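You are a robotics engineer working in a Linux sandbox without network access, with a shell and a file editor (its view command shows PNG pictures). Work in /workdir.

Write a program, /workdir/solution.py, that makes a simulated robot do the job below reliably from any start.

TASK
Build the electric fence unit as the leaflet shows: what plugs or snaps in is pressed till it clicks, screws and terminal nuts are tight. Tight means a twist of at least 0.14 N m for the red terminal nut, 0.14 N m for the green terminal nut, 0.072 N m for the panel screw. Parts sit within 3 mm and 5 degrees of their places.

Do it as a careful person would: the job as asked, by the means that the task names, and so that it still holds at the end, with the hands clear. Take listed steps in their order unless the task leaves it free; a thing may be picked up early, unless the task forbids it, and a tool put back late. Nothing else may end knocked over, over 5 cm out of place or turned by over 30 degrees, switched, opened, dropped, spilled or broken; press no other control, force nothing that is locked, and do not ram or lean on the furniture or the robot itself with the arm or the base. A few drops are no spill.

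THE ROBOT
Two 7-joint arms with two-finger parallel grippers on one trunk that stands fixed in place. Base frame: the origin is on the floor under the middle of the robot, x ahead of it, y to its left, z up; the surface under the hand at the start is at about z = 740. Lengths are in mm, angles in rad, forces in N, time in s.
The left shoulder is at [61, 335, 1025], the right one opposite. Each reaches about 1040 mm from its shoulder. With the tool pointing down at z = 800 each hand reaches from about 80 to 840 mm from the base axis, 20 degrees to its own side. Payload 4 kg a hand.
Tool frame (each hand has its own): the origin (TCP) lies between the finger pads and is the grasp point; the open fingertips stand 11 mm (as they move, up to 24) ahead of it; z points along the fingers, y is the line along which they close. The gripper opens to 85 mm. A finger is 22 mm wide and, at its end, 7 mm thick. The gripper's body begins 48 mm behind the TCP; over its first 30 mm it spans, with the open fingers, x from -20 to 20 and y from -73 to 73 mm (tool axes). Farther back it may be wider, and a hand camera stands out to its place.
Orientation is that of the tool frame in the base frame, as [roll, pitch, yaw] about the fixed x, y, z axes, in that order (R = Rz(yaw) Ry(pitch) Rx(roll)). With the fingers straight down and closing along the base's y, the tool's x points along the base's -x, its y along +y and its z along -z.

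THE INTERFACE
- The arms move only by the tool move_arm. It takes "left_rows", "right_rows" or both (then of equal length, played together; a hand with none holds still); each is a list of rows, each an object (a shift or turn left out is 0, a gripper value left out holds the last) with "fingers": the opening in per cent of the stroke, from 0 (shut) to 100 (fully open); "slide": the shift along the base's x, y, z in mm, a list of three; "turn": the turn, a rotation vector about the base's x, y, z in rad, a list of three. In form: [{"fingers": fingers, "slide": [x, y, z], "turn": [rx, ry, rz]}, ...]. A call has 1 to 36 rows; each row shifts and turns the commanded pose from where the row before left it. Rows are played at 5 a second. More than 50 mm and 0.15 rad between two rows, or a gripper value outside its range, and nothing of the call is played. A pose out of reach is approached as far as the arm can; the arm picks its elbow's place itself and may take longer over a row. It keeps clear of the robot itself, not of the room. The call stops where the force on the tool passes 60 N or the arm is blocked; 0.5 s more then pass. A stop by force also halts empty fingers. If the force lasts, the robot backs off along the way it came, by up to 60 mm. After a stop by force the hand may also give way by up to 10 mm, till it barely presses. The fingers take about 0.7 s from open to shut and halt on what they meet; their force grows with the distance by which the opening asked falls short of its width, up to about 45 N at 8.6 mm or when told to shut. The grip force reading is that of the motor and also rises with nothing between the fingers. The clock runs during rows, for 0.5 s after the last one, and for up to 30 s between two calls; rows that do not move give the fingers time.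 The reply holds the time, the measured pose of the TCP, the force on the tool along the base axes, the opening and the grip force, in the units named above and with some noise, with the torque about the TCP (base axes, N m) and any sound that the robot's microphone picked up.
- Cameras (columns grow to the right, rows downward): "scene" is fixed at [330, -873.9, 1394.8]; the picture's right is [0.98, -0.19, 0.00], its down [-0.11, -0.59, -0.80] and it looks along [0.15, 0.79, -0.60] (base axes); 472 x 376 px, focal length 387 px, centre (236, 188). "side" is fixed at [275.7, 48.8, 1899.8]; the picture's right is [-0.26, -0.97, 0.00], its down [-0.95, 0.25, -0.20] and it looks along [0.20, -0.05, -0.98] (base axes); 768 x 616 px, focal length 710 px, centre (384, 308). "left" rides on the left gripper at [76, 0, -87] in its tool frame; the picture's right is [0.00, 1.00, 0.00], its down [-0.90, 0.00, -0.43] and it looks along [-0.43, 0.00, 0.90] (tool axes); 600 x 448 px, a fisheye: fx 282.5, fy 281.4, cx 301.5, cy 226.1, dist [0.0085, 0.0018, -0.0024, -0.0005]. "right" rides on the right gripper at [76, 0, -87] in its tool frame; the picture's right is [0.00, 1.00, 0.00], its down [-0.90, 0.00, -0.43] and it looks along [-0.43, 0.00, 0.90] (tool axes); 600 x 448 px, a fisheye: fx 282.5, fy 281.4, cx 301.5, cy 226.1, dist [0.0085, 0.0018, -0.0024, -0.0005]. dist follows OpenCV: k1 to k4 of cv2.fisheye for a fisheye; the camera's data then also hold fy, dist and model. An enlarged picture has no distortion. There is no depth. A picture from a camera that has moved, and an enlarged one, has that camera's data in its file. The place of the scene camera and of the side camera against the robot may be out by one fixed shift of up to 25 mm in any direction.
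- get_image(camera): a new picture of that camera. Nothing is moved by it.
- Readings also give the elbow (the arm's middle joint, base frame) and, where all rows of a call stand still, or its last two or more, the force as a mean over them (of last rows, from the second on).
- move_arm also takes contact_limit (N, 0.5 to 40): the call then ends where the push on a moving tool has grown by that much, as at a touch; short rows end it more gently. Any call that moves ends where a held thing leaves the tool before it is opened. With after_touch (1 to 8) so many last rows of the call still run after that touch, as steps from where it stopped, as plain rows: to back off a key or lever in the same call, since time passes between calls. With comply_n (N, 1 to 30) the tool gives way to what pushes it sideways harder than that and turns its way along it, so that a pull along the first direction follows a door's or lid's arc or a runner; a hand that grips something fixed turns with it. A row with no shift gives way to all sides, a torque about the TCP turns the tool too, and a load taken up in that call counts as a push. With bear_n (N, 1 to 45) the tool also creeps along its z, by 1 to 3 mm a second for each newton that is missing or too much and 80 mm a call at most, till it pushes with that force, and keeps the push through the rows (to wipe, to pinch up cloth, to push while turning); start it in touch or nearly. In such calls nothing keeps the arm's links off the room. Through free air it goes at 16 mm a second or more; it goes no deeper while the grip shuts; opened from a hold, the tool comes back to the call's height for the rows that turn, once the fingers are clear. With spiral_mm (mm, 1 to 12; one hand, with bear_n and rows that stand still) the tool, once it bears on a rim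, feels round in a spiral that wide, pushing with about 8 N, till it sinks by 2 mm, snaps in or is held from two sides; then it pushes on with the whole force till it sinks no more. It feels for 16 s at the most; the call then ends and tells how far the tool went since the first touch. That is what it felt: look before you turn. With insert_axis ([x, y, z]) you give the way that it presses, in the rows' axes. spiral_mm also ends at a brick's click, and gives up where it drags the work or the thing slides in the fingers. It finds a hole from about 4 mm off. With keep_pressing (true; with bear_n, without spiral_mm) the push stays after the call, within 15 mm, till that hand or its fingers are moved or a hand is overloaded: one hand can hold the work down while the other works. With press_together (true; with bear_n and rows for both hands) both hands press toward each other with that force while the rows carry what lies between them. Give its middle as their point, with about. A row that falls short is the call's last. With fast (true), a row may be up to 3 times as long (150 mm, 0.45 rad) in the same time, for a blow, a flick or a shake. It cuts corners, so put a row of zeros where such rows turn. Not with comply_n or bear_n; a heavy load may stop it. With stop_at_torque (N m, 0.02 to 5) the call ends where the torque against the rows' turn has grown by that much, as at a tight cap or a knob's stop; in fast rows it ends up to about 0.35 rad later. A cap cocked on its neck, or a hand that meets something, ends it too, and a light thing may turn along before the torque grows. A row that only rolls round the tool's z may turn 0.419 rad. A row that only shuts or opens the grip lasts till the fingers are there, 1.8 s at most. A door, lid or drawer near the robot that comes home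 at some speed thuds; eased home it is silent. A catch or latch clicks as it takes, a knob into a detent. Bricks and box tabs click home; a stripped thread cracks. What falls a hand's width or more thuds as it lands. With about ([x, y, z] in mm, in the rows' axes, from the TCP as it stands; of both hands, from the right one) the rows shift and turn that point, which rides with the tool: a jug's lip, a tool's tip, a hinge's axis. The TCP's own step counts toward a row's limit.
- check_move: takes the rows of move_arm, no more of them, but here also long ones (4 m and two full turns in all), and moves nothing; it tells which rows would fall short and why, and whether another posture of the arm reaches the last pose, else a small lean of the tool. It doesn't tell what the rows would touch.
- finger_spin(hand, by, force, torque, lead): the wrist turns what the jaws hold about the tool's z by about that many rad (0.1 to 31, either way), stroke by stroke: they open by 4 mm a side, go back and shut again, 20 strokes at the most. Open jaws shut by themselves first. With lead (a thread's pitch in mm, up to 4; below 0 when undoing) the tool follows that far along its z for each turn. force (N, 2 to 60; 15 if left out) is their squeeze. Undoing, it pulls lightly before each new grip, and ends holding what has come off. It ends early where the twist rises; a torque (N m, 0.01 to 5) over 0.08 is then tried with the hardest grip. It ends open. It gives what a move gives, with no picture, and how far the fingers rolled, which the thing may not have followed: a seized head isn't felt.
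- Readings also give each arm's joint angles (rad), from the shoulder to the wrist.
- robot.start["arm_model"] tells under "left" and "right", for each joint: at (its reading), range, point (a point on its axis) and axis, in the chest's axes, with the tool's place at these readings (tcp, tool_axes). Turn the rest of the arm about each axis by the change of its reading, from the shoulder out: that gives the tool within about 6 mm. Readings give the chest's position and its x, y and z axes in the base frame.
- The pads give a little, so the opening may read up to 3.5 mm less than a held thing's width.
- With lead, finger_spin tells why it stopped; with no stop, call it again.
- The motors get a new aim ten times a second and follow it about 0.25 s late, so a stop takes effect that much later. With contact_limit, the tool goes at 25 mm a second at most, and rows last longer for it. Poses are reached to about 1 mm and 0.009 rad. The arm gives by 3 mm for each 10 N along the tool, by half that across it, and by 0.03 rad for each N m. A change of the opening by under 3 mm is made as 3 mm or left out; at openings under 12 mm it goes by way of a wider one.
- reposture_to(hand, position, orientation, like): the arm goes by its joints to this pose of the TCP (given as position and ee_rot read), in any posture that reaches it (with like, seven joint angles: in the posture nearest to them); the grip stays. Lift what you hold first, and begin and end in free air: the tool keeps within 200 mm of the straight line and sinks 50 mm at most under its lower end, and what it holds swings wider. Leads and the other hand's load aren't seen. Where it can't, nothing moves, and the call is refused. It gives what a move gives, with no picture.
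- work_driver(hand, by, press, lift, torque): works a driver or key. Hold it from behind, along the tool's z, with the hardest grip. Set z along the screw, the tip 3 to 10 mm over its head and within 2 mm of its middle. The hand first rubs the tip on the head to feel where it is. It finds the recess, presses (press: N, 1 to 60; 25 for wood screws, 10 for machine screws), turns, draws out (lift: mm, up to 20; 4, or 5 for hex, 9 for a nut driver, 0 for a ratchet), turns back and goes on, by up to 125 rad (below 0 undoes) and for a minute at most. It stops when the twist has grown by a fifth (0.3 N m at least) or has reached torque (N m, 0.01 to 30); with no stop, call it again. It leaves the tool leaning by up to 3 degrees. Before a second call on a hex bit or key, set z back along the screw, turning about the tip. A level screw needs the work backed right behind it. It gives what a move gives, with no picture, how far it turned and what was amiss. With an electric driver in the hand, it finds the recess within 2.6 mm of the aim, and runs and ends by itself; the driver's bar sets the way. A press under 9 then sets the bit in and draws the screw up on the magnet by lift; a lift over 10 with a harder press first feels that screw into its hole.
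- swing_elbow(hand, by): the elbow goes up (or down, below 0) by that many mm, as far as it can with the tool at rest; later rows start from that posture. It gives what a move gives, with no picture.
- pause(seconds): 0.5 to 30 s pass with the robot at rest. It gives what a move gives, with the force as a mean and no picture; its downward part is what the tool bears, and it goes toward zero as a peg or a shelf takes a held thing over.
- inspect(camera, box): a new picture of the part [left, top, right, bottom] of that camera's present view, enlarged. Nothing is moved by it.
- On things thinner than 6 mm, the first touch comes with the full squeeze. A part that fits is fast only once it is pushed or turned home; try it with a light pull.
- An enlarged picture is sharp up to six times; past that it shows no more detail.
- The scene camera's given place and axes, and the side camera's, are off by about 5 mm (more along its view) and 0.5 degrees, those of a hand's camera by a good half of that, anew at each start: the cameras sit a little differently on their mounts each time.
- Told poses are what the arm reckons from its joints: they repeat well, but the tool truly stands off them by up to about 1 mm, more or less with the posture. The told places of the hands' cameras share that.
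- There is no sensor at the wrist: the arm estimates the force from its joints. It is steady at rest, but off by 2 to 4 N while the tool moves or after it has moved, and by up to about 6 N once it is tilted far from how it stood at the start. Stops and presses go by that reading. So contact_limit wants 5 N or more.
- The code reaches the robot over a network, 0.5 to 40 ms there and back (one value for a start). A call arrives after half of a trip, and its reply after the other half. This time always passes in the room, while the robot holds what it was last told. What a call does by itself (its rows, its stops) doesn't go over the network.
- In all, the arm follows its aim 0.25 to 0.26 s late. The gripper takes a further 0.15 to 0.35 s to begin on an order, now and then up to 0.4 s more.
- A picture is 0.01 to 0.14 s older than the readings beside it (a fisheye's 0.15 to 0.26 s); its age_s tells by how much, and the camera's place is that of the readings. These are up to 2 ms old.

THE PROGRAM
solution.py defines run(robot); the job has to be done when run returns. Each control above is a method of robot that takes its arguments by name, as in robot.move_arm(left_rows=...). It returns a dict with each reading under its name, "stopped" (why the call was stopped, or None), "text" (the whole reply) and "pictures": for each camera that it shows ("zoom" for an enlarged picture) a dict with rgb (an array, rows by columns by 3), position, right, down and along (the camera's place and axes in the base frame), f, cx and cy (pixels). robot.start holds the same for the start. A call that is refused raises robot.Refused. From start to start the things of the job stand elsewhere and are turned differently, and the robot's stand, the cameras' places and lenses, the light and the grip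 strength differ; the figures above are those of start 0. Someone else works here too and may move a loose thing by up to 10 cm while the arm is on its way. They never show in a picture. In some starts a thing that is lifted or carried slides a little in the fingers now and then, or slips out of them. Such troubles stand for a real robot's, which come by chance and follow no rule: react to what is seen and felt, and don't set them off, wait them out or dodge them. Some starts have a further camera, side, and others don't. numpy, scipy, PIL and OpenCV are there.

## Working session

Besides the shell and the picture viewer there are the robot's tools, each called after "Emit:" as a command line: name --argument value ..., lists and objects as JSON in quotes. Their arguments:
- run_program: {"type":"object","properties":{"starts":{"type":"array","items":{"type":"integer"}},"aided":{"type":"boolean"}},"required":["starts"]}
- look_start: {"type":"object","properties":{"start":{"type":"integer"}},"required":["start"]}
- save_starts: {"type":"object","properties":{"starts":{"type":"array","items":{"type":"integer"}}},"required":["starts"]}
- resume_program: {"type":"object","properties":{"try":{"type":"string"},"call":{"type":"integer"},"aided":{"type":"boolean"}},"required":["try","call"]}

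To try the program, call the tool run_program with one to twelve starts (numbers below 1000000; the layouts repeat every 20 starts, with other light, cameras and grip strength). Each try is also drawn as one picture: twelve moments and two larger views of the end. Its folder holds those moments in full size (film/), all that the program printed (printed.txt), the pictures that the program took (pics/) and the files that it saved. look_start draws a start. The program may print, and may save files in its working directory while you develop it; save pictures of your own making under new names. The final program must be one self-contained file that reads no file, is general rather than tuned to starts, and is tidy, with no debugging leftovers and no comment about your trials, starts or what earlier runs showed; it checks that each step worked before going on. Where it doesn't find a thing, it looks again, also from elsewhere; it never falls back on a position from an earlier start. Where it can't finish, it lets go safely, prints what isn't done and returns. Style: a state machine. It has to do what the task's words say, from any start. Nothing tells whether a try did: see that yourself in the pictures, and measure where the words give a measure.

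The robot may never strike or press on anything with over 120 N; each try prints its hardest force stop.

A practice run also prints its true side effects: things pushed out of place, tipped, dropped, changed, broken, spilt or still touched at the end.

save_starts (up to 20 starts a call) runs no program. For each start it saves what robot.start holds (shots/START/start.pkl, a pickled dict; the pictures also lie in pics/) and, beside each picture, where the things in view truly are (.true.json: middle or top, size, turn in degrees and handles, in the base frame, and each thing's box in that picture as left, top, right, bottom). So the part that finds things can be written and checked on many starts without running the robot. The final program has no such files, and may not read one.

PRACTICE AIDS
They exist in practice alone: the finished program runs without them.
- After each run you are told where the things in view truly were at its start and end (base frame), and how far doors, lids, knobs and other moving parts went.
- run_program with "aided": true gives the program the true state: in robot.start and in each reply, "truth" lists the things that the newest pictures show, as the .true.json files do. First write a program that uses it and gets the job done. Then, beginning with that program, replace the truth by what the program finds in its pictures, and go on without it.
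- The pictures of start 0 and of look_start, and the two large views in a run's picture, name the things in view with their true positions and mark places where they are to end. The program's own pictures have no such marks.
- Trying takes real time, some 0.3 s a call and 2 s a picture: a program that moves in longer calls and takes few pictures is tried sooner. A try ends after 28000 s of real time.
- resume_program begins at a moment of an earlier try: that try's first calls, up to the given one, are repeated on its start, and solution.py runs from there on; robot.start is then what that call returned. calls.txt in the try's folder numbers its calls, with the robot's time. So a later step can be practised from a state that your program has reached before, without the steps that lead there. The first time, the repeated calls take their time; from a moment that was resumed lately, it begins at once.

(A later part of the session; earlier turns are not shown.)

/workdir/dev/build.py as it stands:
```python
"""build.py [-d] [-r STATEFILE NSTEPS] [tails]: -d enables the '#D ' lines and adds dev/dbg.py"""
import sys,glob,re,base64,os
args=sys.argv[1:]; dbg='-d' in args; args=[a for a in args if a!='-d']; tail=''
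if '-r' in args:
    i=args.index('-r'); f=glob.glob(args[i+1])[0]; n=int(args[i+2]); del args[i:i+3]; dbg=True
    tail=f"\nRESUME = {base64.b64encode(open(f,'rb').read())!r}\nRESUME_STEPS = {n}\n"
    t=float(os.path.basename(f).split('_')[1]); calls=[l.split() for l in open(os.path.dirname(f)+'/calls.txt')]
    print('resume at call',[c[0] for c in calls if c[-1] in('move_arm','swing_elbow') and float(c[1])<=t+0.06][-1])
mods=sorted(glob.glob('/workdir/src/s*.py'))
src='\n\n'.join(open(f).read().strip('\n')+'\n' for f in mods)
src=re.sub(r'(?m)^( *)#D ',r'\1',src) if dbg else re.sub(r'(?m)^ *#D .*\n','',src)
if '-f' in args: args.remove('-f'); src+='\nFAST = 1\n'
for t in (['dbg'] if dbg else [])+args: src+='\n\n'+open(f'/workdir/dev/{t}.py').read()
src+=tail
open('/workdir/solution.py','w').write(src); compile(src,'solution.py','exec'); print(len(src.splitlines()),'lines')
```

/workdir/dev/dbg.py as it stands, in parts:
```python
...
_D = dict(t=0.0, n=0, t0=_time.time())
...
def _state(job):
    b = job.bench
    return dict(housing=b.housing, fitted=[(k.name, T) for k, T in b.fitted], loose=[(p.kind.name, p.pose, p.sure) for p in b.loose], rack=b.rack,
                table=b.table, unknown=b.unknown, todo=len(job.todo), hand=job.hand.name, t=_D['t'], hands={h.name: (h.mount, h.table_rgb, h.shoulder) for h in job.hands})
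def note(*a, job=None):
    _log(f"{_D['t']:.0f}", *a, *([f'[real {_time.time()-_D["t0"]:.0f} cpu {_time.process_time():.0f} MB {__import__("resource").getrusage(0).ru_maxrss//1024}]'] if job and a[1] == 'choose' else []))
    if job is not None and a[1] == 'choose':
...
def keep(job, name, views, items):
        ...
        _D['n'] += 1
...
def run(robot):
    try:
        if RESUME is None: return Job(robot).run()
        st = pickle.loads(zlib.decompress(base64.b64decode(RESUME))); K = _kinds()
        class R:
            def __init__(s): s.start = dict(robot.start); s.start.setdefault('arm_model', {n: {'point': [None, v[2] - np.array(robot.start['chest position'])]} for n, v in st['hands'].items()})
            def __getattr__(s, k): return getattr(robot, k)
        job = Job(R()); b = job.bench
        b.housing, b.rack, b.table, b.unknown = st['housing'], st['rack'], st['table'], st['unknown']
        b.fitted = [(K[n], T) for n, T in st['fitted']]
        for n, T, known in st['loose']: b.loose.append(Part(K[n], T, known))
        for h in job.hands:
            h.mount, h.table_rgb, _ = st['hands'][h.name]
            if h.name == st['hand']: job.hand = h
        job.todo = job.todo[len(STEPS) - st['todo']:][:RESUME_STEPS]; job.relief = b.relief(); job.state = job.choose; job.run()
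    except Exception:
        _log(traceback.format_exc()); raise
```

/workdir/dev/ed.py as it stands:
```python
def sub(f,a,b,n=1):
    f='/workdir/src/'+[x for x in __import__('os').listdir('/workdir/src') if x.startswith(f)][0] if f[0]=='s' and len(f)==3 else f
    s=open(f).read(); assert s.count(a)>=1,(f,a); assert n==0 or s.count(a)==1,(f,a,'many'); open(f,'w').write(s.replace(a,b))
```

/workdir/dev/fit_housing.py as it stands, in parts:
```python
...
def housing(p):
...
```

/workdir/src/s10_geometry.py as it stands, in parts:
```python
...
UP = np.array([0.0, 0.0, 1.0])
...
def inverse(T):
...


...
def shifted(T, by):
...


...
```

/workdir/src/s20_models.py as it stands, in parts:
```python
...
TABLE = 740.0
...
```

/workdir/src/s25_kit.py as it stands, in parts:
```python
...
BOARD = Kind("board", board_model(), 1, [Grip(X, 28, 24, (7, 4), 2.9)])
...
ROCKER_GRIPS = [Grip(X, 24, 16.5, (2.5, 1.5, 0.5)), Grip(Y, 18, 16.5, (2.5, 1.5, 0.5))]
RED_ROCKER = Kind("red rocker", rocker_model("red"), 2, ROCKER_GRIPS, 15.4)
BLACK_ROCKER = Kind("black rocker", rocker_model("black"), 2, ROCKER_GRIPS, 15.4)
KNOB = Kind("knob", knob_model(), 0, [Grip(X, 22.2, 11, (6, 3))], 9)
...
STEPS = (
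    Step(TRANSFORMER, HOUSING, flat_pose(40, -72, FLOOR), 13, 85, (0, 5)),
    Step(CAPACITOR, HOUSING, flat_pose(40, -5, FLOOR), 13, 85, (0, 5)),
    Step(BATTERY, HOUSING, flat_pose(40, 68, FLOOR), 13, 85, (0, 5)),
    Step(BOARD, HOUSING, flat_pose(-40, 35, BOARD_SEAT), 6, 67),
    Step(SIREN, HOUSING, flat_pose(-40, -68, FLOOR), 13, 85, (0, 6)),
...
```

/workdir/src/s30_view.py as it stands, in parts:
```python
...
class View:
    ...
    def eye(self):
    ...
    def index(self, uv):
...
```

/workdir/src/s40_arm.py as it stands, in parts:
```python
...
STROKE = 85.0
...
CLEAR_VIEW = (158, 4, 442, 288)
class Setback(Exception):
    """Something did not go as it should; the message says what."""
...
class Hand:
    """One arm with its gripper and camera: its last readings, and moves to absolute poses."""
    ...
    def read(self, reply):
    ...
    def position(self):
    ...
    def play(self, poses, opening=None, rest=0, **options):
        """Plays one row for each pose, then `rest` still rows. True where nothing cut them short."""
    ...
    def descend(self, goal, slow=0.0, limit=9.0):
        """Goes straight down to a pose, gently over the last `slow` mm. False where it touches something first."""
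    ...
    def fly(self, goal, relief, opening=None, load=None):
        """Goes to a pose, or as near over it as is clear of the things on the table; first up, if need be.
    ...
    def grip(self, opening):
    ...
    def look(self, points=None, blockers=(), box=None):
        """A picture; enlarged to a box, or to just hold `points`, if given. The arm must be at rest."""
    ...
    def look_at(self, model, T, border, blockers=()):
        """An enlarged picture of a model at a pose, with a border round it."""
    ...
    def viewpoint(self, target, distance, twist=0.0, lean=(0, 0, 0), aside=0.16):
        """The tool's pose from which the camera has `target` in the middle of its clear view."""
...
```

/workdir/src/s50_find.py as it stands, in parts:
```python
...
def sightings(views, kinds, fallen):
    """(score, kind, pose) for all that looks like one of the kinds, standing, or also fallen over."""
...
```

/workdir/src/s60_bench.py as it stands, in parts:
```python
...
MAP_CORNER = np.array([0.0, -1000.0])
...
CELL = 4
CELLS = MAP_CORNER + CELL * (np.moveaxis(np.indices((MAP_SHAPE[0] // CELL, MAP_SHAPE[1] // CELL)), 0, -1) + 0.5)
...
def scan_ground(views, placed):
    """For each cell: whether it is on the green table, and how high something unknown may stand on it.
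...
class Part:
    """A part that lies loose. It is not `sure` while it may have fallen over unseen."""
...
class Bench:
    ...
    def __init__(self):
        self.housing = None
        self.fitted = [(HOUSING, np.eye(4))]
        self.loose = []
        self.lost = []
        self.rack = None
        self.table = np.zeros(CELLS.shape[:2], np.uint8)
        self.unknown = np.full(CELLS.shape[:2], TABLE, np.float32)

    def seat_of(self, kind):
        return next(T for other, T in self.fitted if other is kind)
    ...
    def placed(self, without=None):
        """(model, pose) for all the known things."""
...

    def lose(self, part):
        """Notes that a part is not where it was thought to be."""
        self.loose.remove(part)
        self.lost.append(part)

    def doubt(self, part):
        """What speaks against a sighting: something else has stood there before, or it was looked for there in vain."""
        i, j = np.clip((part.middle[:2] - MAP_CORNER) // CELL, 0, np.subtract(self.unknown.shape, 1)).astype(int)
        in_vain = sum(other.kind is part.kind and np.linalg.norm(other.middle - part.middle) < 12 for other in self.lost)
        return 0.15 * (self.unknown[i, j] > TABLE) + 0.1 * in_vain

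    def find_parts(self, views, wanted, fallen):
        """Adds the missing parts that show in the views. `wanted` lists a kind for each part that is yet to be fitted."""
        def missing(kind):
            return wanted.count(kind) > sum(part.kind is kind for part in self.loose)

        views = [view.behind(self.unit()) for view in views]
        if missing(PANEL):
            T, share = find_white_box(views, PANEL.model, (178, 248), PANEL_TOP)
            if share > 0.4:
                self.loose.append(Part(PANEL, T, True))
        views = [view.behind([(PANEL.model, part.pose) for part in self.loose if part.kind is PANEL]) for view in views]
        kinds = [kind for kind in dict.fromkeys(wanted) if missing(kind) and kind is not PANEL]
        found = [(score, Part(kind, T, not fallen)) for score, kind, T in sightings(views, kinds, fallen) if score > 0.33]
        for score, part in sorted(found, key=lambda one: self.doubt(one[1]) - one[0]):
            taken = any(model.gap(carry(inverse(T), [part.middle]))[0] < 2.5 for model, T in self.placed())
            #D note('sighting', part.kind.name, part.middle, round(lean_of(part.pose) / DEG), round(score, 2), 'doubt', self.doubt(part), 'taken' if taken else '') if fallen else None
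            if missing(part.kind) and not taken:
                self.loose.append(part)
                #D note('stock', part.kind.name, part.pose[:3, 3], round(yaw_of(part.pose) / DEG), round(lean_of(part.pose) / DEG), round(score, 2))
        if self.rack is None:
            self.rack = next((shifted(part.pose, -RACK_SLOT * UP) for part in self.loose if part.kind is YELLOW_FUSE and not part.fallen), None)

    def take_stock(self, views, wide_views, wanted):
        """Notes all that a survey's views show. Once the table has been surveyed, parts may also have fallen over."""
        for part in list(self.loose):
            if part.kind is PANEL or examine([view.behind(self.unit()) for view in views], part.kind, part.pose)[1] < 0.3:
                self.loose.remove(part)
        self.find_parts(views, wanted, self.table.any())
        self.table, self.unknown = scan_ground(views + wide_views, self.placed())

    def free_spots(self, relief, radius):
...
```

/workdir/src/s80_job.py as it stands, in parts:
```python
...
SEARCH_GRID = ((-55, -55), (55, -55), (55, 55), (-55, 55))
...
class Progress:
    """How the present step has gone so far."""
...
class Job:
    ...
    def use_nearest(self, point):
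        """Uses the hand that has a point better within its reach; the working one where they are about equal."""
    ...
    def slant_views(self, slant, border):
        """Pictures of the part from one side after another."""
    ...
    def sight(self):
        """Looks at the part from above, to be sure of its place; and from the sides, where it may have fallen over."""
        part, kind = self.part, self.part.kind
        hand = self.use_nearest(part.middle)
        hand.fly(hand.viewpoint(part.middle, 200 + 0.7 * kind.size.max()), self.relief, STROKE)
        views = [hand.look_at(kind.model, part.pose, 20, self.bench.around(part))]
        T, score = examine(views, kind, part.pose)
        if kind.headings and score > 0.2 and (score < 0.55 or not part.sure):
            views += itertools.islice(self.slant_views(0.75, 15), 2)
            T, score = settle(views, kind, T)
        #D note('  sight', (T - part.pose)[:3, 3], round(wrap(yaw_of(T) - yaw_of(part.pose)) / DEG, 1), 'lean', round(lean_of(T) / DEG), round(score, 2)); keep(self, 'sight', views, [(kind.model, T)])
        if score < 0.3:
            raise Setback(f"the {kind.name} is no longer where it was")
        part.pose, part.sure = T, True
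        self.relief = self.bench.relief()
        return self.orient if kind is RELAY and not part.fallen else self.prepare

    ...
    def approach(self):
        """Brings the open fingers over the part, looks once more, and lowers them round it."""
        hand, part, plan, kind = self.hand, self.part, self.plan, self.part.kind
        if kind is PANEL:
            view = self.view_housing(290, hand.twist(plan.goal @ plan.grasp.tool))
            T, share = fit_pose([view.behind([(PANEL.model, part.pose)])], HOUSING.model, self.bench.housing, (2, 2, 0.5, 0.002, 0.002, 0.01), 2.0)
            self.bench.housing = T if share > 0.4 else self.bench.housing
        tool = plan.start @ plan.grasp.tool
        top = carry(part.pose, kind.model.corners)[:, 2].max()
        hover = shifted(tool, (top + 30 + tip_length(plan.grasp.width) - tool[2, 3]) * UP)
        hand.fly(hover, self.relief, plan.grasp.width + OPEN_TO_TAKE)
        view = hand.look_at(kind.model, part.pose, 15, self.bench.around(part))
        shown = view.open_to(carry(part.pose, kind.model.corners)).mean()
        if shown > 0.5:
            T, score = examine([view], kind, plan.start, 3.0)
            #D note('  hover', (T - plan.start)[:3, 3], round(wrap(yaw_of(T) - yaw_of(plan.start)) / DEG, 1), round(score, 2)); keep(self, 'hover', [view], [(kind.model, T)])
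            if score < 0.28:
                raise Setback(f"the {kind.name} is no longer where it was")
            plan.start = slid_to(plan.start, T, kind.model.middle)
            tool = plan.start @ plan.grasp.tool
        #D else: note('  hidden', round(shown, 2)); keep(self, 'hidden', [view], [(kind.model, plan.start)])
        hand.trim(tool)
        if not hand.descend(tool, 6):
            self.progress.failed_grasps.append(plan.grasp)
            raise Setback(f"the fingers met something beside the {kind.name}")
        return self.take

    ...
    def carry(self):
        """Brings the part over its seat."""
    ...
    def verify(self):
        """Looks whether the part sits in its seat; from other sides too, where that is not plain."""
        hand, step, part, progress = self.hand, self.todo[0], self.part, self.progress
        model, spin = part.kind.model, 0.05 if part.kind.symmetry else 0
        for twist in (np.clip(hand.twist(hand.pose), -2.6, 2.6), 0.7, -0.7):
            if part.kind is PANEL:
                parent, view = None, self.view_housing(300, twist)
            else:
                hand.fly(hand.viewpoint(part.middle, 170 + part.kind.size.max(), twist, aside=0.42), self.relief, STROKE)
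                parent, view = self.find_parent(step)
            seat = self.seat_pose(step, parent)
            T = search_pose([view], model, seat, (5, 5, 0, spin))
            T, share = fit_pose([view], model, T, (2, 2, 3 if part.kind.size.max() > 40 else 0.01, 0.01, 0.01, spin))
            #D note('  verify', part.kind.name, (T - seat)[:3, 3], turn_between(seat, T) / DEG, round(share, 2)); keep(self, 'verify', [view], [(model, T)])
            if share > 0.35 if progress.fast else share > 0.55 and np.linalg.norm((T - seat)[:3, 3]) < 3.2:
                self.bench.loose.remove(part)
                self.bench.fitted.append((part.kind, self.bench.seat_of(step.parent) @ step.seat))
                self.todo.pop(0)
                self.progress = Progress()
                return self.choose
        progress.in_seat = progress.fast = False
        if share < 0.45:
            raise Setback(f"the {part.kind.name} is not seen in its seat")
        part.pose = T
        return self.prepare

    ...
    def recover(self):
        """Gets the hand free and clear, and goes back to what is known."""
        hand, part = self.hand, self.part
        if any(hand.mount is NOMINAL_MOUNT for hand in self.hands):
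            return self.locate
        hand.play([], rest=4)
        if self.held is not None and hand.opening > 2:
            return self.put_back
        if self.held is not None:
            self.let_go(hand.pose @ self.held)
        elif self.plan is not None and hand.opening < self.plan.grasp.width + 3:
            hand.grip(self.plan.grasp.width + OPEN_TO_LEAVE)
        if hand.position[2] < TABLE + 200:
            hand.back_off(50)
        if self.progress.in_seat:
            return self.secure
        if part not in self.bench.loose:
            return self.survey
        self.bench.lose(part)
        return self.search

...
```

```bash
cd /workdir/dev && python3 - <<'E'
from ed import sub
sub('s80','''        if not hand.descend(tool, 6):
            self.progress.failed_grasps.append(plan.grasp)''','''        if not hand.descend(tool, 6) and hand.position[2] > tool[2, 3] + 2:
            self.progress.failed_grasps.append(plan.grasp)''')
sub('s60','''        self.unknown = np.full(CELLS.shape[:2], TABLE, np.float32)
''','''        self.unknown = np.full(CELLS.shape[:2], TABLE, np.float32)
        self.clutter = np.zeros(CELLS.shape[:2], bool)
''')
sub('s60','''        self.lost = []
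''','''        self.false_leads = []
''')
sub('s60','''    def lose(self, part):
        """Notes that a part is not where it was thought to be."""
        self.loose.remove(part)
        self.lost.append(part)

    def doubt(self, part):
        """What speaks against a sighting: something else has stood there before, or it was looked for there in vain."""
        i, j = np.clip((part.middle[:2] - MAP_CORNER) // CELL, 0, np.subtract(self.unknown.shape, 1)).astype(int)
        in_vain = sum(other.kind is part.kind and np.linalg.norm(other.middle - part.middle) < 12 for other in self.lost)
        return 0.15 * (self.unknown[i, j] > TABLE) + 0.1 * in_vain
''','''    def doubt(self, kind, T):
        """What speaks against a sighting: something else has stood there from the start, or it has proved false before."""
        middle = carry(T, kind.model.middle)
        i, j = np.clip((middle[:2] - MAP_CORNER) // CELL, 0, np.subtract(self.clutter.shape, 1)).astype(int)
        in_vain = sum(other.kind is kind and np.linalg.norm(other.middle - middle) < 12 for other in self.false_leads)
        return 0.2 * self.clutter[i, j] + 0.08 * in_vain
''')
sub('s60','''        found = [(score, Part(kind, T, not fallen)) for score, kind, T in sightings(views, kinds, fallen) if score > 0.33]
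        for score, part in sorted(found, key=lambda one: self.doubt(one[1]) - one[0]):''','''        found = [(score - self.doubt(kind, T), Part(kind, T, not fallen)) for score, kind, T in sightings(views, kinds, fallen)]
        for score, part in sorted(found, key=lambda one: -one[0]):''')
sub('s60',"round(score, 2), 'doubt', self.doubt(part), 'taken'","round(score, 2), 'doubt', self.doubt(part.kind, part.pose), 'taken'")
sub('s60',"if missing(part.kind) and not taken:","if score > 0.3 and missing(part.kind) and not taken:")
sub('s60','''        self.find_parts(views, wanted, self.table.any())
        self.table, self.unknown = scan_ground(views + wide_views, self.placed())
''','''        again = self.table.any()
        self.find_parts(views, wanted, again)
        self.table, self.unknown = scan_ground(views + wide_views, self.placed())
        self.clutter = self.clutter if again else self.unknown > TABLE
''')
sub('s80','''        if score < 0.3:
            raise Setback(f"the {kind.name} is no longer where it was")
        part.pose, part.sure = T, True''','''        if score < 0.3 + self.bench.doubt(kind, T):
            self.bench.false_leads.append(part)
            raise Setback(f"the {kind.name} is not where it was thought to be")
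        part.pose, part.sure = T, True''')
sub('s80',"self.bench.lose(part)","self.bench.loose.remove(part)")
sub('/workdir/dev/dbg.py',"table=b.table, unknown=b.unknown,","table=b.table, unknown=b.unknown, clutter=b.clutter,")
sub('/workdir/dev/dbg.py',"        b.fitted = [(K[n], T)","        b.clutter = st.get('clutter', b.unknown > TABLE)\n        b.fitted = [(K[n], T)")
E
cat > drops.py <<'E'
# deliberate drops, to practise the recovery
MODES = {(590, -50): 'panel', (540, -50): 'panel', (540, 0): 0, (640, 50): 2, (690, 50): 4, (640, 100): 6,
         (690, -50): 'T1', (590, 100): 'T1', (540, 150): 'T2', (640, 150): 'T2'}
LIMIT = 1350
exec(open('/dev/null').read())
_X = dict(mode=None, truth={})
_choose, _carry, _search, _look = Job.choose, Job.carry, Job.search, Hand.look
def choose(self):
    if _X['mode'] is None:
        c = self.bench.housing[:2, 3]
        _X['mode'] = m = MODES[min(MODES, key=lambda k: np.linalg.norm(c - k))]
        _X['rng'] = np.random.default_rng(int(abs(c[0] * 1000)))
        rng = _X['rng']
        if m in ('panel', 'T2'):
            rest = [self.todo[9:][i] for i in rng.permutation(11)]
            self.todo = [self.todo[8]] + rest
        elif m == 'T1':
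            first = [self.todo[i] for i in ((3, 6, 5, 7, 4, 0, 1, 2, 8) if c[1] < 0 else (0, 1, 2, 3, 7, 5, 6, 4, 8))]
            self.todo = first
        else:
            self.todo = [s for s in self.todo[:9] if m > 3 or s.parent is not BOARD]
        note('MODE', m)
    if _D['t'] > LIMIT: return None
    return _choose(self)
def _inside(job, p, more): 
    q = carry(inverse(job.bench.housing), p); return abs(q[0]) < 85 + more and abs(q[1]) < 120 + more
def carry_(self):
    m, rng, hand, step = _X['mode'], _X['rng'], self.hand, self.todo[0]
    n = STEPS.index(step); over = m not in ('T1', 'T2', 'T') and (m != 'M' or rng.random() < 0.6)
    if self.progress.takes > 1 or (m in ('panel', 'T2') and n == 8) or (isinstance(m, int) and n < m): return _carry(self)
    go = hand.go; mid = carry(self.held, self.part.kind.model.middle); early = not over and rng.random() < 0.3
    def drop(poses, i):
        rows = hand.rows(poses[:i + 1]); rows[max(i - 1, 0)]['fingers'] = float(min(100, (hand.opening + 14) / 0.85))
        hand.read(self.robot.move_arm(**{hand.name + '_rows': rows})); hand.play([], rest=3); hand.grip(0)
        _X['drop'] = hand.pose @ self.held; _X['over'] = over
        note('DROP', self.part.kind.name, carry(inverse(self.bench.housing), carry(hand.pose, mid)), 'over' if over else 'table')
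        raise Setback('dropped')
    def go2(poses, opening=None, **o):
        if 'rest' not in o:
            if early: drop(poses, int(rng.integers(len(poses))))
            return go(poses, opening, **o)
        if over and rng.random() < 0.3:
            go(poses, opening, **o); drop([shifted(hand.pose, (*rng.normal(0, 1, 2), -3))], 0)
        ok = [i for i, T in enumerate(poses) if _inside(self, carry(T, mid), (0 if n != 8 else 60) if over else 15) == over]
        drop(poses, int(rng.choice(ok)) if ok else 0)
    hand.go = go2
    try: return _carry(self)
    finally: del hand.go
def _truth(job):
    t = job.robot.get_image(camera='scene').get('truth') or []
    t2 = job.robot.get_image(camera=job.hand.name).get('truth') or []
    t, t2 = (x.get('things', x) if isinstance(x, dict) else x for x in (t, t2))
    return list({(x['name'], *x['centre']): x for x in [*t, *t2]}.values())
_NAMES = {'panel': 'unit panel', 'red rocker': 'rocker', 'black rocker': 'rocker'}
def _where(job):
    kind = job.part.kind; known = [carry(T, mdl.middle) for mdl, T in job.bench.placed() if mdl.high[2] == kind.model.high[2]] + _X.setdefault('gone', [])
    c = [x for x in _truth(job) if _NAMES.get(kind.name, kind.name) in x['name'] and all(np.linalg.norm(np.array(x['centre']) - k) > 5 for k in known)]
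    return min(c, key=lambda x: np.linalg.norm(np.array(x['centre']) - _X['drop'][:3, 3])) if c else None
def search(self):
    if 'drop' not in _X: return _search(self)
    true = _where(self); note('TRUTH', true and (carry(inverse(self.bench.housing), true['centre']), true['centre'], true['yaw'], true['tilt']))
    if not _X['over'] or CLOSED:
        del _X['drop']; return _search(self)
    place = np.array([*self.part.middle[:2], TABLE]); kind = self.part.kind; b = self.bench
    hand = self.use_nearest(place); sets = {}; n0 = _D['n']
    for name, centre, dist in (('dsearch', place, 320), ('dunit', carry(b.housing, 50 * UP), 280)):
        views = []
        for x, y in SEARCH_GRID:
            hand.fly(hand.viewpoint(centre + (x, y, 0), dist), self.relief, STROKE); views.append(hand.look(box=CLEAR_VIEW))
        keep(self, name, views, b.placed())
    true = _where(self)
    if true and true['centre'][2] > 700:
        _X['gone'].append(np.array(true['centre'], float))
        part = self.part; part.pose = shifted(np.eye(4), np.array(true['centre']) - kind.model.middle)
        try:
            hand = self.use_nearest(part.middle)
            hand.fly(hand.viewpoint(part.middle, 200 + 0.7 * kind.size.max()), self.relief, STROKE)
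            views = [hand.look_at(kind.model, part.pose, 20)]
            for slant in (0.75, 1.05):
                if len(views) < 3: views += itertools.islice(self.slant_views(slant, 20), 2)
            keep(self, 'dsight', views, b.placed())
        except Setback as e: note('views failed', e)
    pickle.dump(dict(kind=kind.name, drop=_X.pop('drop'), true=true, first=n0 + 1, last=_D['n'], state=_state(self)), open(f'drop_{n0 + 1:03d}.pk', 'wb'))
    self.todo.pop(0); self.progress = Progress(); self.plan = None
    return self.choose
CLOSED = False
carry_.__name__ = 'carry'
Job.choose, Job.carry, Job.search = choose, carry_, search
E
sed -i "/^exec(open/d" drops.py; cd .. && python3 dev/build.py -d -f drops
```

```text
2333 lines
```

Emit:
run_program --starts '[100,103,105,82,66,72,74,104,107,119]' --aided true

```text
start 100: the program ran to its end; ended at 672 s after 562 calls; force stops 0; side effects: none; picture: runs/029_start100/film.png
truly, at the start (base frame, mm): battery pack middle [439.0, 191.0, 767.0], turned 95.0 degrees; pulse capacitor middle [723.0, 9.0, 764.0], turned 47.0 degrees; pulse transformer middle [665.0, -491.0, 766.0], turned -16.0 degrees; round siren middle [413.0, -490.0, 758.0], turned -80.0 degrees; control board middle [418.0, 337.0, 756.0], turned 69.0 degrees; fence unit panel middle [648.0, 346.0, 766.0], turned -47.0 degrees; plug-in relay middle [474.0, -225.0, 754.0], turned -34.0 degrees; red fuse middle [415.0, -275.0, 759.0], turned -90.0 degrees; yellow fuse middle [415.0, -315.0, 759.0], turned -90.0 degrees; panel screw middle [594.0, -470.0, 748.0], turned -163.0 degrees; panel screw middle [513.0, -205.0, 748.0], turned 155.0 degrees; rocker switch middle [619.0, -423.0, 752.0], turned 12.0 degrees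; rocker switch middle [606.0, -368.0, 752.0], turned -163.0 degrees; rocker switch middle [462.0, -178.0, 752.0], turned -90.0 degrees; rocker switch middle [463.0, -418.0, 752.0], turned 128.0 degrees; voltage display middle [365.0, -282.0, 750.0], turned 102.0 degrees
truly, at the end (base frame, mm): battery pack middle [439.0, 191.0, 767.0], turned 95.0 degrees; pulse capacitor middle [723.0, 9.0, 764.0], turned 47.0 degrees; pulse transformer middle [665.0, -491.0, 766.0], turned -16.0 degrees; round siren middle [413.0, -490.0, 758.0], turned -80.0 degrees; control board middle [418.0, 337.0, 756.0], turned 69.0 degrees; fence unit panel middle [591.0, -50.0, 834.0], turned -90.0 degrees; plug-in relay middle [474.0, -225.0, 754.0], turned -34.0 degrees; red fuse middle [415.0, -275.0, 759.0], turned -90.0 degrees; yellow fuse middle [415.0, -315.0, 759.0], turned -90.0 degrees; panel screw middle [571.0, -152.0, 835.0], turned 179.0 degrees; panel screw middle [595.0, -155.0, 830.0], turned 72.0 degrees; rocker switch middle [537.0, 41.0, 835.0], turned 114.0 degrees; rocker switch middle [559.0, -141.0, 835.0], turned -149.0 degrees; rocker switch middle [539.0, -47.0, 835.0], turned -56.0 degrees; rocker switch middle [545.0, 10.0, 835.0], turned -160.0 degrees; voltage display middle [562.0, -84.0, 840.0], turned 108.0 degrees
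carry: dropped
carry: dropped
carry: dropped
carry: dropped
carry: dropped
carry: dropped
carry: dropped
carry: dropped
carry: dropped
carry: dropped
carry: dropped
The fence unit is built.

start 103: the program ran to its end; ended at 742 s after 600 calls; force stops 0; side effects: none; picture: runs/029_start103/film.png
truly, at the start (base frame, mm): battery pack middle [501.0, 140.0, 767.0], turned -17.0 degrees; pulse capacitor middle [674.0, 20.0, 764.0], turned -65.0 degrees; pulse transformer middle [607.0, -468.0, 766.0], turned -161.0 degrees; round siren middle [507.0, -450.0, 758.0], turned 102.0 degrees; control board middle [409.0, 237.0, 756.0], turned -91.0 degrees; fence unit panel middle [606.0, 318.0, 766.0], turned 16.0 degrees; plug-in relay middle [422.0, -286.0, 754.0], turned 10.0 degrees; red fuse middle [365.0, -275.0, 759.0], turned -90.0 degrees; yellow fuse middle [365.0, -315.0, 759.0], turned -90.0 degrees; panel screw middle [484.0, -394.0, 748.0], turned 28.0 degrees; panel screw middle [302.0, -217.0, 748.0], turned -46.0 degrees; rocker switch middle [706.0, -76.0, 752.0], turned -4.0 degrees; rocker switch middle [458.0, -508.0, 752.0], turned -46.0 degrees; rocker switch middle [326.0, -80.0, 752.0], turned 171.0 degrees; rocker switch middle [504.0, -358.0, 752.0], turned -10.0 degrees; voltage display middle [548.0, -291.0, 750.0], turned 60.0 degrees
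truly, at the end (base frame, mm): battery pack middle [501.0, 140.0, 767.0], turned -17.0 degrees; pulse capacitor middle [674.0, 20.0, 764.0], turned -65.0 degrees; pulse transformer middle [607.0, -468.0, 766.0], turned -161.0 degrees; round siren middle [507.0, -450.0, 758.0], turned 102.0 degrees; control board middle [409.0, 237.0, 756.0], turned -91.0 degrees; fence unit panel middle [540.0, -50.0, 834.0], turned -90.0 degrees; plug-in relay middle [422.0, -286.0, 754.0], turned 10.0 degrees; red fuse middle [365.0, -275.0, 759.0], turned -90.0 degrees; yellow fuse middle [365.0, -315.0, 759.0], turned -90.0 degrees; panel screw middle [536.0, -190.0, 748.0], turned -52.0 degrees; panel screw middle [522.0, 39.0, 830.0], turned -78.0 degrees; rocker switch middle [522.0, 15.0, 835.0], turned 75.0 degrees; rocker switch middle [488.0, -22.0, 833.0], turned 90.0 degrees; rocker switch middle [488.0, -51.0, 835.0], turned -90.0 degrees; rocker switch middle [535.0, -148.0, 839.0], turned 56.0 degrees; voltage display middle [566.0, -239.0, 750.0], turned -80.0 degrees
locate: the right hand was stopped: out of reach
carry: dropped
carry: dropped
carry: dropped
take: the fingers shut to 0.0 mm on the knob
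carry: dropped
carry: dropped
carry: dropped
carry: dropped
carry: dropped
carry: dropped
carry: dropped
carry: dropped
The fence unit is built.

start 105: the program ran to its end; ended at 595 s after 417 calls; force stops 0; side effects: none; picture: runs/029_start105/film.png
truly, at the start (base frame, mm): battery pack middle [536.0, 185.0, 767.0], turned 167.0 degrees; pulse capacitor middle [719.0, -308.0, 764.0], turned -179.0 degrees; pulse transformer middle [418.0, -452.0, 766.0], turned 45.0 degrees; round siren middle [544.0, -234.0, 758.0], turned -17.0 degrees; control board middle [373.0, 294.0, 756.0], turned -163.0 degrees; fence unit panel middle [599.0, 377.0, 766.0], turned 155.0 degrees; plug-in relay middle [615.0, -172.0, 754.0], turned 67.0 degrees; red fuse middle [365.0, -225.0, 759.0], turned -90.0 degrees; yellow fuse middle [365.0, -265.0, 759.0], turned -90.0 degrees; panel screw middle [566.0, -171.0, 748.0], turned -28.0 degrees; panel screw middle [351.0, -468.0, 748.0], turned 14.0 degrees; rocker switch middle [609.0, -285.0, 752.0], turned 176.0 degrees; rocker switch middle [373.0, -114.0, 752.0], turned -35.0 degrees; rocker switch middle [417.0, -93.0, 752.0], turned -151.0 degrees; rocker switch middle [674.0, -401.0, 752.0], turned 129.0 degrees; voltage display middle [506.0, -383.0, 750.0], turned 58.0 degrees
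truly, at the end (base frame, mm): battery pack middle [541.0, 12.0, 788.0], turned 172.0 degrees; pulse capacitor middle [594.0, -90.0, 831.0], turned 90.0 degrees; pulse transformer middle [589.0, -85.0, 791.0], turned -55.0 degrees; round siren middle [478.0, 5.0, 782.0], turned 42.0 degrees; control board middle [488.0, 48.0, 781.0], turned -90.0 degrees; fence unit panel middle [659.0, 353.0, 766.0], turned 155.0 degrees; plug-in relay middle [615.0, -172.0, 754.0], turned 67.0 degrees; red fuse middle [365.0, -225.0, 759.0], turned -90.0 degrees; yellow fuse middle [365.0, -265.0, 759.0], turned -90.0 degrees; panel screw middle [566.0, -171.0, 748.0], turned -28.0 degrees; panel screw middle [351.0, -468.0, 748.0], turned 14.0 degrees; rocker switch middle [609.0, -285.0, 752.0], turned 176.0 degrees; rocker switch middle [373.0, -114.0, 752.0], turned -35.0 degrees; rocker switch middle [417.0, -93.0, 752.0], turned -151.0 degrees; rocker switch middle [674.0, -401.0, 752.0], turned 129.0 degrees; voltage display middle [506.0, -383.0, 750.0], turned 58.0 degrees
carry: dropped
carry: dropped
carry: dropped
carry: dropped
carry: dropped
carry: dropped
align: the panel is not seen in the fingers
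align: the panel is not seen in the fingers
carry: the hand was stopped over the panel's seat: stopped in row 1 (left hand): the force on the tool changed by as much as was asked; the commanded pose now lies on the row's line, as far along as the tool got
take: the left hand was stopped: stopped in row 3 (left hand): the held thing left the tool; the commanded pose is now the measured one
Not fitted: panel.

start 82: the program ran to its end; ended at 426 s after 314 calls; force stops 0; side effects: none; picture: runs/029_start82/film.png
truly, at the start (base frame, mm): battery pack middle [499.0, 293.0, 767.0], turned -150.0 degrees; pulse capacitor middle [665.0, -239.0, 764.0], turned 100.0 degrees; pulse transformer middle [814.0, -214.0, 766.0], turned 129.0 degrees; round siren middle [831.0, -420.0, 758.0], turned -8.0 degrees; control board middle [476.0, 464.0, 756.0], turned -13.0 degrees; fence unit panel middle [655.0, 333.0, 766.0], turned -89.0 degrees; plug-in relay middle [823.0, -120.0, 754.0], turned -84.0 degrees; red fuse middle [465.0, -175.0, 759.0], turned -90.0 degrees; yellow fuse middle [465.0, -215.0, 759.0], turned -90.0 degrees; panel screw middle [530.0, 134.0, 748.0], turned -140.0 degrees; panel screw middle [424.0, -48.0, 748.0], turned -15.0 degrees; rocker switch middle [472.0, -352.0, 752.0], turned -117.0 degrees; rocker switch middle [527.0, -194.0, 752.0], turned 76.0 degrees; rocker switch middle [562.0, -153.0, 752.0], turned 121.0 degrees; rocker switch middle [602.0, -233.0, 752.0], turned -10.0 degrees; voltage display middle [617.0, -372.0, 750.0], turned 73.0 degrees
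truly, at the end (base frame, mm): battery pack middle [680.0, 119.0, 777.0], turned 90.0 degrees; pulse capacitor middle [680.0, 45.0, 774.0], turned -90.0 degrees; pulse transformer middle [681.0, -21.0, 776.0], turned 90.0 degrees; round siren middle [600.0, -23.0, 778.0], turned 37.0 degrees; control board middle [610.0, 100.0, 780.0], turned -76.0 degrees; fence unit panel middle [641.0, 50.0, 834.0], turned -90.0 degrees; plug-in relay middle [823.0, -120.0, 754.0], turned -84.0 degrees; red fuse middle [465.0, -175.0, 759.0], turned -90.0 degrees; yellow fuse middle [465.0, -215.0, 759.0], turned -90.0 degrees; panel screw middle [530.0, 134.0, 748.0], turned -140.0 degrees; panel screw middle [424.0, -48.0, 748.0], turned -15.0 degrees; rocker switch middle [472.0, -352.0, 752.0], turned -117.0 degrees; rocker switch middle [527.0, -194.0, 752.0], turned 76.0 degrees; rocker switch middle [562.0, -153.0, 752.0], turned 121.0 degrees; rocker switch middle [602.0, -233.0, 752.0], turned -10.0 degrees; voltage display middle [617.0, -372.0, 750.0], turned 73.0 degrees
carry: dropped
carry: dropped
carry: dropped
carry: dropped
The fence unit is built.

start 66: the program ran to its end; ended at 646 s after 503 calls; force stops 0; side effects: fe fuse yellow on the floor; picture: runs/029_start66/film.png
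truly, at the start (base frame, mm): battery pack middle [521.0, 240.0, 767.0], turned 165.0 degrees; pulse capacitor middle [803.0, -305.0, 764.0], turned -141.0 degrees; pulse transformer middle [617.0, -272.0, 766.0], turned -90.0 degrees; round siren middle [574.0, -428.0, 758.0], turned -51.0 degrees; control board middle [551.0, 363.0, 756.0], turned -72.0 degrees; fence unit panel middle [725.0, 337.0, 766.0], turned -88.0 degrees; plug-in relay middle [730.0, -303.0, 754.0], turned -178.0 degrees; red fuse middle [515.0, -175.0, 759.0], turned -90.0 degrees; yellow fuse middle [515.0, -215.0, 759.0], turned -90.0 degrees; panel screw middle [818.0, -372.0, 748.0], turned -32.0 degrees; rocker switch middle [643.0, -122.0, 752.0], turned 26.0 degrees; rocker switch middle [860.0, -3.0, 752.0], turned 92.0 degrees; rocker switch middle [745.0, -399.0, 752.0], turned -175.0 degrees; rocker switch middle [828.0, -104.0, 752.0], turned -46.0 degrees; voltage display middle [548.0, -349.0, 750.0], turned 0.0 degrees; pulse lamp middle [673.0, -186.0, 752.0], turned 9.0 degrees
truly, at the end (base frame, mm): battery pack middle [729.0, 118.0, 777.0], turned -90.0 degrees; pulse capacitor middle [729.0, 46.0, 774.0], turned -90.0 degrees; pulse transformer middle [730.0, -21.0, 776.0], turned -89.0 degrees; round siren middle [646.0, -30.0, 782.0], turned -79.0 degrees; control board middle [650.0, 85.0, 784.0], turned -90.0 degrees; fence unit panel middle [690.0, 50.0, 834.0], turned -90.0 degrees; plug-in relay middle [686.0, -26.0, 763.0], turned -103.0 degrees; red fuse middle [636.0, 18.0, 753.0], turned -13.0 degrees; yellow fuse middle [445.0, 137.0, 3.0], turned -105.0 degrees; panel screw middle [818.0, -372.0, 748.0], turned -32.0 degrees; panel screw middle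 [722.0, -118.0, 748.0], turned -114.0 degrees; rocker switch middle [643.0, -122.0, 752.0], turned 26.0 degrees; rocker switch middle [860.0, -3.0, 752.0], turned 92.0 degrees; rocker switch middle [745.0, -399.0, 752.0], turned -175.0 degrees; rocker switch middle [828.0, -104.0, 752.0], turned -46.0 degrees; voltage display middle [548.0, -349.0, 750.0], turned 0.0 degrees
approach: the fingers met something beside the battery
carry: the left hand was stopped: stopped in row 4 (left hand): the held thing left the tool; the commanded pose is now the measured one
carry: dropped
carry: dropped
carry: dropped
carry: dropped
carry: dropped
The fence unit is built.

start 72: the program ran to its end; ended at 512 s after 376 calls; force stops 0; side effects: none; picture: runs/029_start72/film.png
truly, at the start (base frame, mm): battery pack middle [465.0, 353.0, 767.0], turned 151.0 degrees; pulse capacitor middle [592.0, -94.0, 764.0], turned -141.0 degrees; pulse transformer middle [694.0, -214.0, 766.0], turned -83.0 degrees; round siren middle [542.0, -314.0, 758.0], turned -120.0 degrees; control board middle [452.0, 508.0, 756.0], turned -73.0 degrees; fence unit panel middle [666.0, 395.0, 766.0], turned -99.0 degrees; plug-in relay middle [556.0, -239.0, 754.0], turned 131.0 degrees; red fuse middle [465.0, -125.0, 759.0], turned -90.0 degrees; yellow fuse middle [465.0, -165.0, 759.0], turned -90.0 degrees; panel screw middle [634.0, -334.0, 748.0], turned 37.0 degrees; rocker switch middle [880.0, -230.0, 752.0], turned -55.0 degrees; rocker switch middle [413.0, 156.0, 752.0], turned 135.0 degrees; rocker switch middle [518.0, -67.0, 752.0], turned 173.0 degrees; rocker switch middle [613.0, -160.0, 752.0], turned 11.0 degrees; voltage display middle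 [766.0, -97.0, 750.0], turned 146.0 degrees; pulse lamp middle [570.0, -375.0, 752.0], turned -16.0 degrees
truly, at the end (base frame, mm): battery pack middle [681.0, 168.0, 777.0], turned 90.0 degrees; pulse capacitor middle [681.0, 95.0, 774.0], turned 90.0 degrees; pulse transformer middle [680.0, 29.0, 776.0], turned -90.0 degrees; round siren middle [601.0, 32.0, 768.0], turned -136.0 degrees; control board middle [601.0, 135.0, 784.0], turned -90.0 degrees; fence unit panel middle [652.0, 322.0, 807.0], turned -96.0 degrees; plug-in relay middle [601.0, 170.0, 786.0], turned -90.0 degrees; red fuse middle [599.0, 122.0, 780.0], turned 90.0 degrees; yellow fuse middle [591.0, 66.0, 753.0], turned -85.0 degrees; panel screw middle [634.0, -334.0, 748.0], turned 37.0 degrees; panel screw middle [685.0, -86.0, 748.0], turned -160.0 degrees; rocker switch middle [880.0, -230.0, 752.0], turned -55.0 degrees; rocker switch middle [413.0, 156.0, 752.0], turned 135.0 degrees; rocker switch middle [518.0, -67.0, 752.0], turned 173.0 degrees; rocker switch middle [613.0, -160.0, 752.0], turned 11.0 degrees; voltage display middle [766.0, -97.0, 750.0], turned 146.0 degrees
carry: dropped
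carry: dropped
carry: dropped
The fence unit is built.

start 74: the program ran to its end; ended at 1376 s after 1002 calls; force stops 0; side effects: fe fuse yellow on the floor; picture: runs/029_start74/film.png
truly, at the start (base frame, mm): battery pack middle [510.0, 243.0, 767.0], turned 30.0 degrees; pulse capacitor middle [777.0, -243.0, 764.0], turned -168.0 degrees; pulse transformer middle [891.0, -525.0, 766.0], turned -25.0 degrees; round siren middle [616.0, -238.0, 758.0], turned 8.0 degrees; control board middle [510.0, 382.0, 756.0], turned -115.0 degrees; fence unit panel middle [773.0, 359.0, 766.0], turned -161.0 degrees; plug-in relay middle [617.0, -458.0, 754.0], turned -153.0 degrees; red fuse middle [515.0, -275.0, 759.0], turned -90.0 degrees; yellow fuse middle [515.0, -315.0, 759.0], turned -90.0 degrees; panel screw middle [740.0, -378.0, 748.0], turned -10.0 degrees; panel screw middle [667.0, -396.0, 748.0], turned -142.0 degrees; rocker switch middle [713.0, -324.0, 752.0], turned -8.0 degrees; rocker switch middle [627.0, -301.0, 752.0], turned 112.0 degrees; rocker switch middle [906.0, -331.0, 752.0], turned 155.0 degrees; rocker switch middle [537.0, -182.0, 752.0], turned 142.0 degrees; voltage display middle [681.0, -265.0, 750.0], turned 94.0 degrees
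truly, at the end (base frame, mm): battery pack middle [510.0, 243.0, 767.0], turned 30.0 degrees; pulse capacitor middle [777.0, -243.0, 764.0], turned -168.0 degrees; pulse transformer middle [891.0, -525.0, 766.0], turned -25.0 degrees; round siren middle [616.0, -238.0, 758.0], turned 8.0 degrees; control board middle [651.0, -14.0, 784.0], turned -90.0 degrees; fence unit panel middle [773.0, 359.0, 766.0], turned -161.0 degrees; plug-in relay middle [651.0, 20.0, 786.0], turned -90.0 degrees; red fuse middle [498.0, -103.0, 743.0], turned 45.0 degrees; yellow fuse middle [99.0, -435.0, 3.0], turned 139.0 degrees; panel screw middle [740.0, -378.0, 748.0], turned -10.0 degrees; panel screw middle [667.0, -396.0, 748.0], turned -142.0 degrees; rocker switch middle [713.0, -324.0, 752.0], turned -8.0 degrees; rocker switch middle [627.0, -301.0, 752.0], turned 112.0 degrees; rocker switch middle [906.0, -331.0, 752.0], turned 155.0 degrees; rocker switch middle [537.0, -182.0, 752.0], turned 142.0 degrees; voltage display middle [681.0, -265.0, 750.0], turned 94.0 degrees
prepare: no hand can take the board to its seat
prepare: no hand can take the board to its seat
carry: dropped
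carry: dropped
sight: the red fuse is not where it was thought to be
The red fuse does not go to its seat.
carry: dropped
sight: the relay is not where it was thought to be
carry: dropped
sight: the yellow fuse is not where it was thought to be
prepare: no hand can take the yellow fuse to its seat

start 104: the program ran to its end; ended at 1489 s after 925 calls; force stops 0; side effects: none; picture: runs/029_start104/film.png
truly, at the start (base frame, mm): battery pack middle [416.0, 386.0, 767.0], turned 109.0 degrees; pulse capacitor middle [601.0, -104.0, 764.0], turned 30.0 degrees; pulse transformer middle [701.0, -170.0, 766.0], turned 10.0 degrees; round siren middle [807.0, -125.0, 758.0], turned 50.0 degrees; control board middle [392.0, 544.0, 756.0], turned -78.0 degrees; fence unit panel middle [642.0, 387.0, 766.0], turned -90.0 degrees; plug-in relay middle [382.0, -349.0, 754.0], turned 66.0 degrees; red fuse middle [415.0, -125.0, 759.0], turned -90.0 degrees; yellow fuse middle [415.0, -165.0, 759.0], turned -90.0 degrees; panel screw middle [600.0, -376.0, 748.0], turned 20.0 degrees; rocker switch middle [573.0, -299.0, 752.0], turned -50.0 degrees; rocker switch middle [482.0, -107.0, 752.0], turned -133.0 degrees; rocker switch middle [624.0, -290.0, 752.0], turned 2.0 degrees; rocker switch middle [516.0, -314.0, 752.0], turned 97.0 degrees; voltage display middle [522.0, -191.0, 750.0], turned -90.0 degrees; pulse lamp middle [467.0, -318.0, 752.0], turned -39.0 degrees
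truly, at the end (base frame, mm): battery pack middle [630.0, 168.0, 777.0], turned 90.0 degrees; pulse capacitor middle [631.0, 95.0, 774.0], turned -90.0 degrees; pulse transformer middle [631.0, 28.0, 776.0], turned 90.0 degrees; round siren middle [807.0, -125.0, 758.0], turned 50.0 degrees; control board middle [550.0, 136.0, 784.0], turned -90.0 degrees; fence unit panel middle [642.0, 387.0, 766.0], turned -90.0 degrees; plug-in relay middle [550.0, 170.0, 786.0], turned -90.0 degrees; red fuse middle [467.0, 317.0, 749.0], turned -135.0 degrees; yellow fuse middle [551.0, 93.0, 782.0], turned 90.0 degrees; panel screw middle [532.0, -93.0, 748.0], turned 128.0 degrees; panel screw middle [600.0, -376.0, 748.0], turned 20.0 degrees; rocker switch middle [573.0, -299.0, 752.0], turned -50.0 degrees; rocker switch middle [482.0, -107.0, 752.0], turned -133.0 degrees; rocker switch middle [624.0, -290.0, 752.0], turned 2.0 degrees; rocker switch middle [516.0, -314.0, 752.0], turned 97.0 degrees; voltage display middle [530.0, -192.0, 750.0], turned -111.0 degrees
carry: dropped
carry: dropped
carry: dropped
carry: dropped
carry: dropped
carry: dropped
sight: the relay is not where it was thought to be
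take: the fingers shut to 29.2 mm on the relay
carry: the hand was stopped over the relay's seat: stopped in row 20 (right hand): the force on the tool changed by as much as was asked; the commanded pose now lies on the row's line, as far along as the tool got
carry: dropped
The red fuse does not go to its seat.

start 107: the program ran to its end; ended at 1355 s after 1015 calls; force stops 0; side effects: none; picture: runs/029_start107/film.png
truly, at the start (base frame, mm): battery pack middle [387.0, 349.0, 767.0], turned -128.0 degrees; pulse capacitor middle [649.0, -36.0, 764.0], turned -11.0 degrees; pulse transformer middle [587.0, -285.0, 766.0], turned -124.0 degrees; round siren middle [688.0, -312.0, 758.0], turned 51.0 degrees; control board middle [450.0, 488.0, 756.0], turned 80.0 degrees; fence unit panel middle [606.0, 436.0, 766.0], turned 89.0 degrees; plug-in relay middle [313.0, 100.0, 754.0], turned -94.0 degrees; red fuse middle [365.0, -75.0, 759.0], turned -90.0 degrees; yellow fuse middle [365.0, -115.0, 759.0], turned -90.0 degrees; panel screw middle [539.0, -42.0, 748.0], turned 150.0 degrees; panel screw middle [490.0, -267.0, 748.0], turned 149.0 degrees; rocker switch middle [670.0, 105.0, 752.0], turned -115.0 degrees; rocker switch middle [331.0, -341.0, 752.0], turned 102.0 degrees; rocker switch middle [789.0, -201.0, 752.0], turned -108.0 degrees; rocker switch middle [496.0, -214.0, 752.0], turned -47.0 degrees; voltage display middle [527.0, -105.0, 750.0], turned -5.0 degrees
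truly, at the end (base frame, mm): battery pack middle [387.0, 349.0, 767.0], turned -128.0 degrees; pulse capacitor middle [649.0, -36.0, 764.0], turned -11.0 degrees; pulse transformer middle [587.0, -285.0, 766.0], turned -124.0 degrees; round siren middle [688.0, -312.0, 758.0], turned 51.0 degrees; control board middle [450.0, 488.0, 756.0], turned 80.0 degrees; fence unit panel middle [540.0, 150.0, 834.0], turned -90.0 degrees; plug-in relay middle [313.0, 100.0, 754.0], turned -94.0 degrees; red fuse middle [365.0, -75.0, 759.0], turned -90.0 degrees; yellow fuse middle [365.0, -115.0, 759.0], turned -90.0 degrees; panel screw middle [540.0, 258.0, 828.0], turned -108.0 degrees; panel screw middle [540.0, 42.0, 828.0], turned 78.0 degrees; rocker switch middle [670.0, 105.0, 752.0], turned -115.0 degrees; rocker switch middle [331.0, -341.0, 752.0], turned 102.0 degrees; rocker switch middle [789.0, -201.0, 752.0], turned -108.0 degrees; rocker switch middle [488.0, 181.0, 826.0], turned 90.0 degrees; voltage display middle [527.0, -105.0, 750.0], turned -5.0 degrees
calibrate: the right camera's views of the housing differ by 5.7 mm
calibrate: the right camera's views of the housing differ by 2.6 mm
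calibrate: the right camera's views of the housing differ by 5.8 mm
carry: dropped
carry: dropped
carry: dropped
carry: dropped
prepare: no hand can take the lamp to its seat
approach: the right hand was stopped: out of reach
prepare: no hand can take the lamp to its seat
prepare: no hand can take the lamp to its seat
carry: dropped

start 119: the program ran to its end; ended at 1441 s after 972 calls; force stops 0; side effects: fe key1 on the floor; picture: runs/029_start119/film.png
truly, at the start (base frame, mm): battery pack middle [454.0, 329.0, 767.0], turned -129.0 degrees; pulse capacitor middle [545.0, -181.0, 764.0], turned -64.0 degrees; pulse transformer middle [877.0, -150.0, 766.0], turned 13.0 degrees; round siren middle [682.0, -330.0, 758.0], turned -156.0 degrees; control board middle [465.0, 479.0, 756.0], turned -11.0 degrees; fence unit panel middle [720.0, 557.0, 766.0], turned -19.0 degrees; plug-in relay middle [607.0, -132.0, 754.0], turned -137.0 degrees; red fuse middle [465.0, -75.0, 759.0], turned -90.0 degrees; yellow fuse middle [465.0, -115.0, 759.0], turned -90.0 degrees; panel screw middle [781.0, -315.0, 748.0], turned 168.0 degrees; panel screw middle [456.0, -286.0, 748.0], turned 129.0 degrees; rocker switch middle [609.0, -326.0, 752.0], turned -55.0 degrees; rocker switch middle [422.0, -37.0, 752.0], turned -31.0 degrees; rocker switch middle [518.0, 53.0, 752.0], turned 94.0 degrees; rocker switch middle [422.0, -306.0, 752.0], turned 160.0 degrees; voltage display middle [524.0, -279.0, 750.0], turned -69.0 degrees
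truly, at the end (base frame, mm): battery pack middle [454.0, 329.0, 767.0], turned -129.0 degrees; pulse capacitor middle [545.0, -181.0, 764.0], turned -64.0 degrees; pulse transformer middle [877.0, -150.0, 766.0], turned 13.0 degrees; round siren middle [682.0, -330.0, 758.0], turned -156.0 degrees; control board middle [465.0, 479.0, 756.0], turned -11.0 degrees; fence unit panel middle [640.0, 150.0, 834.0], turned -90.0 degrees; plug-in relay middle [607.0, -132.0, 754.0], turned -137.0 degrees; red fuse middle [465.0, -75.0, 759.0], turned -90.0 degrees; yellow fuse middle [465.0, -115.0, 759.0], turned -90.0 degrees; panel screw middle [781.0, -315.0, 748.0], turned 168.0 degrees; panel screw middle [640.0, 42.0, 828.0], turned 135.0 degrees; rocker switch middle [588.0, 242.0, 826.0], turned -90.0 degrees; rocker switch middle [-158.0, 1226.0, 12.0], turned -92.0 degrees; rocker switch middle [588.0, 152.0, 826.0], turned 90.0 degrees; rocker switch middle [588.0, 182.0, 826.0], turned -89.0 degrees; voltage display middle [524.0, -279.0, 750.0], turned -69.0 degrees
carry: dropped
carry: dropped
carry: dropped
carry: dropped
carry: dropped
carry: dropped
carry: dropped
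take: the fingers shut to 0.0 mm on the knob
carry: dropped
align: the black rocker is not seen in the fingers
withdraw: the black rocker does not go into its seat
```

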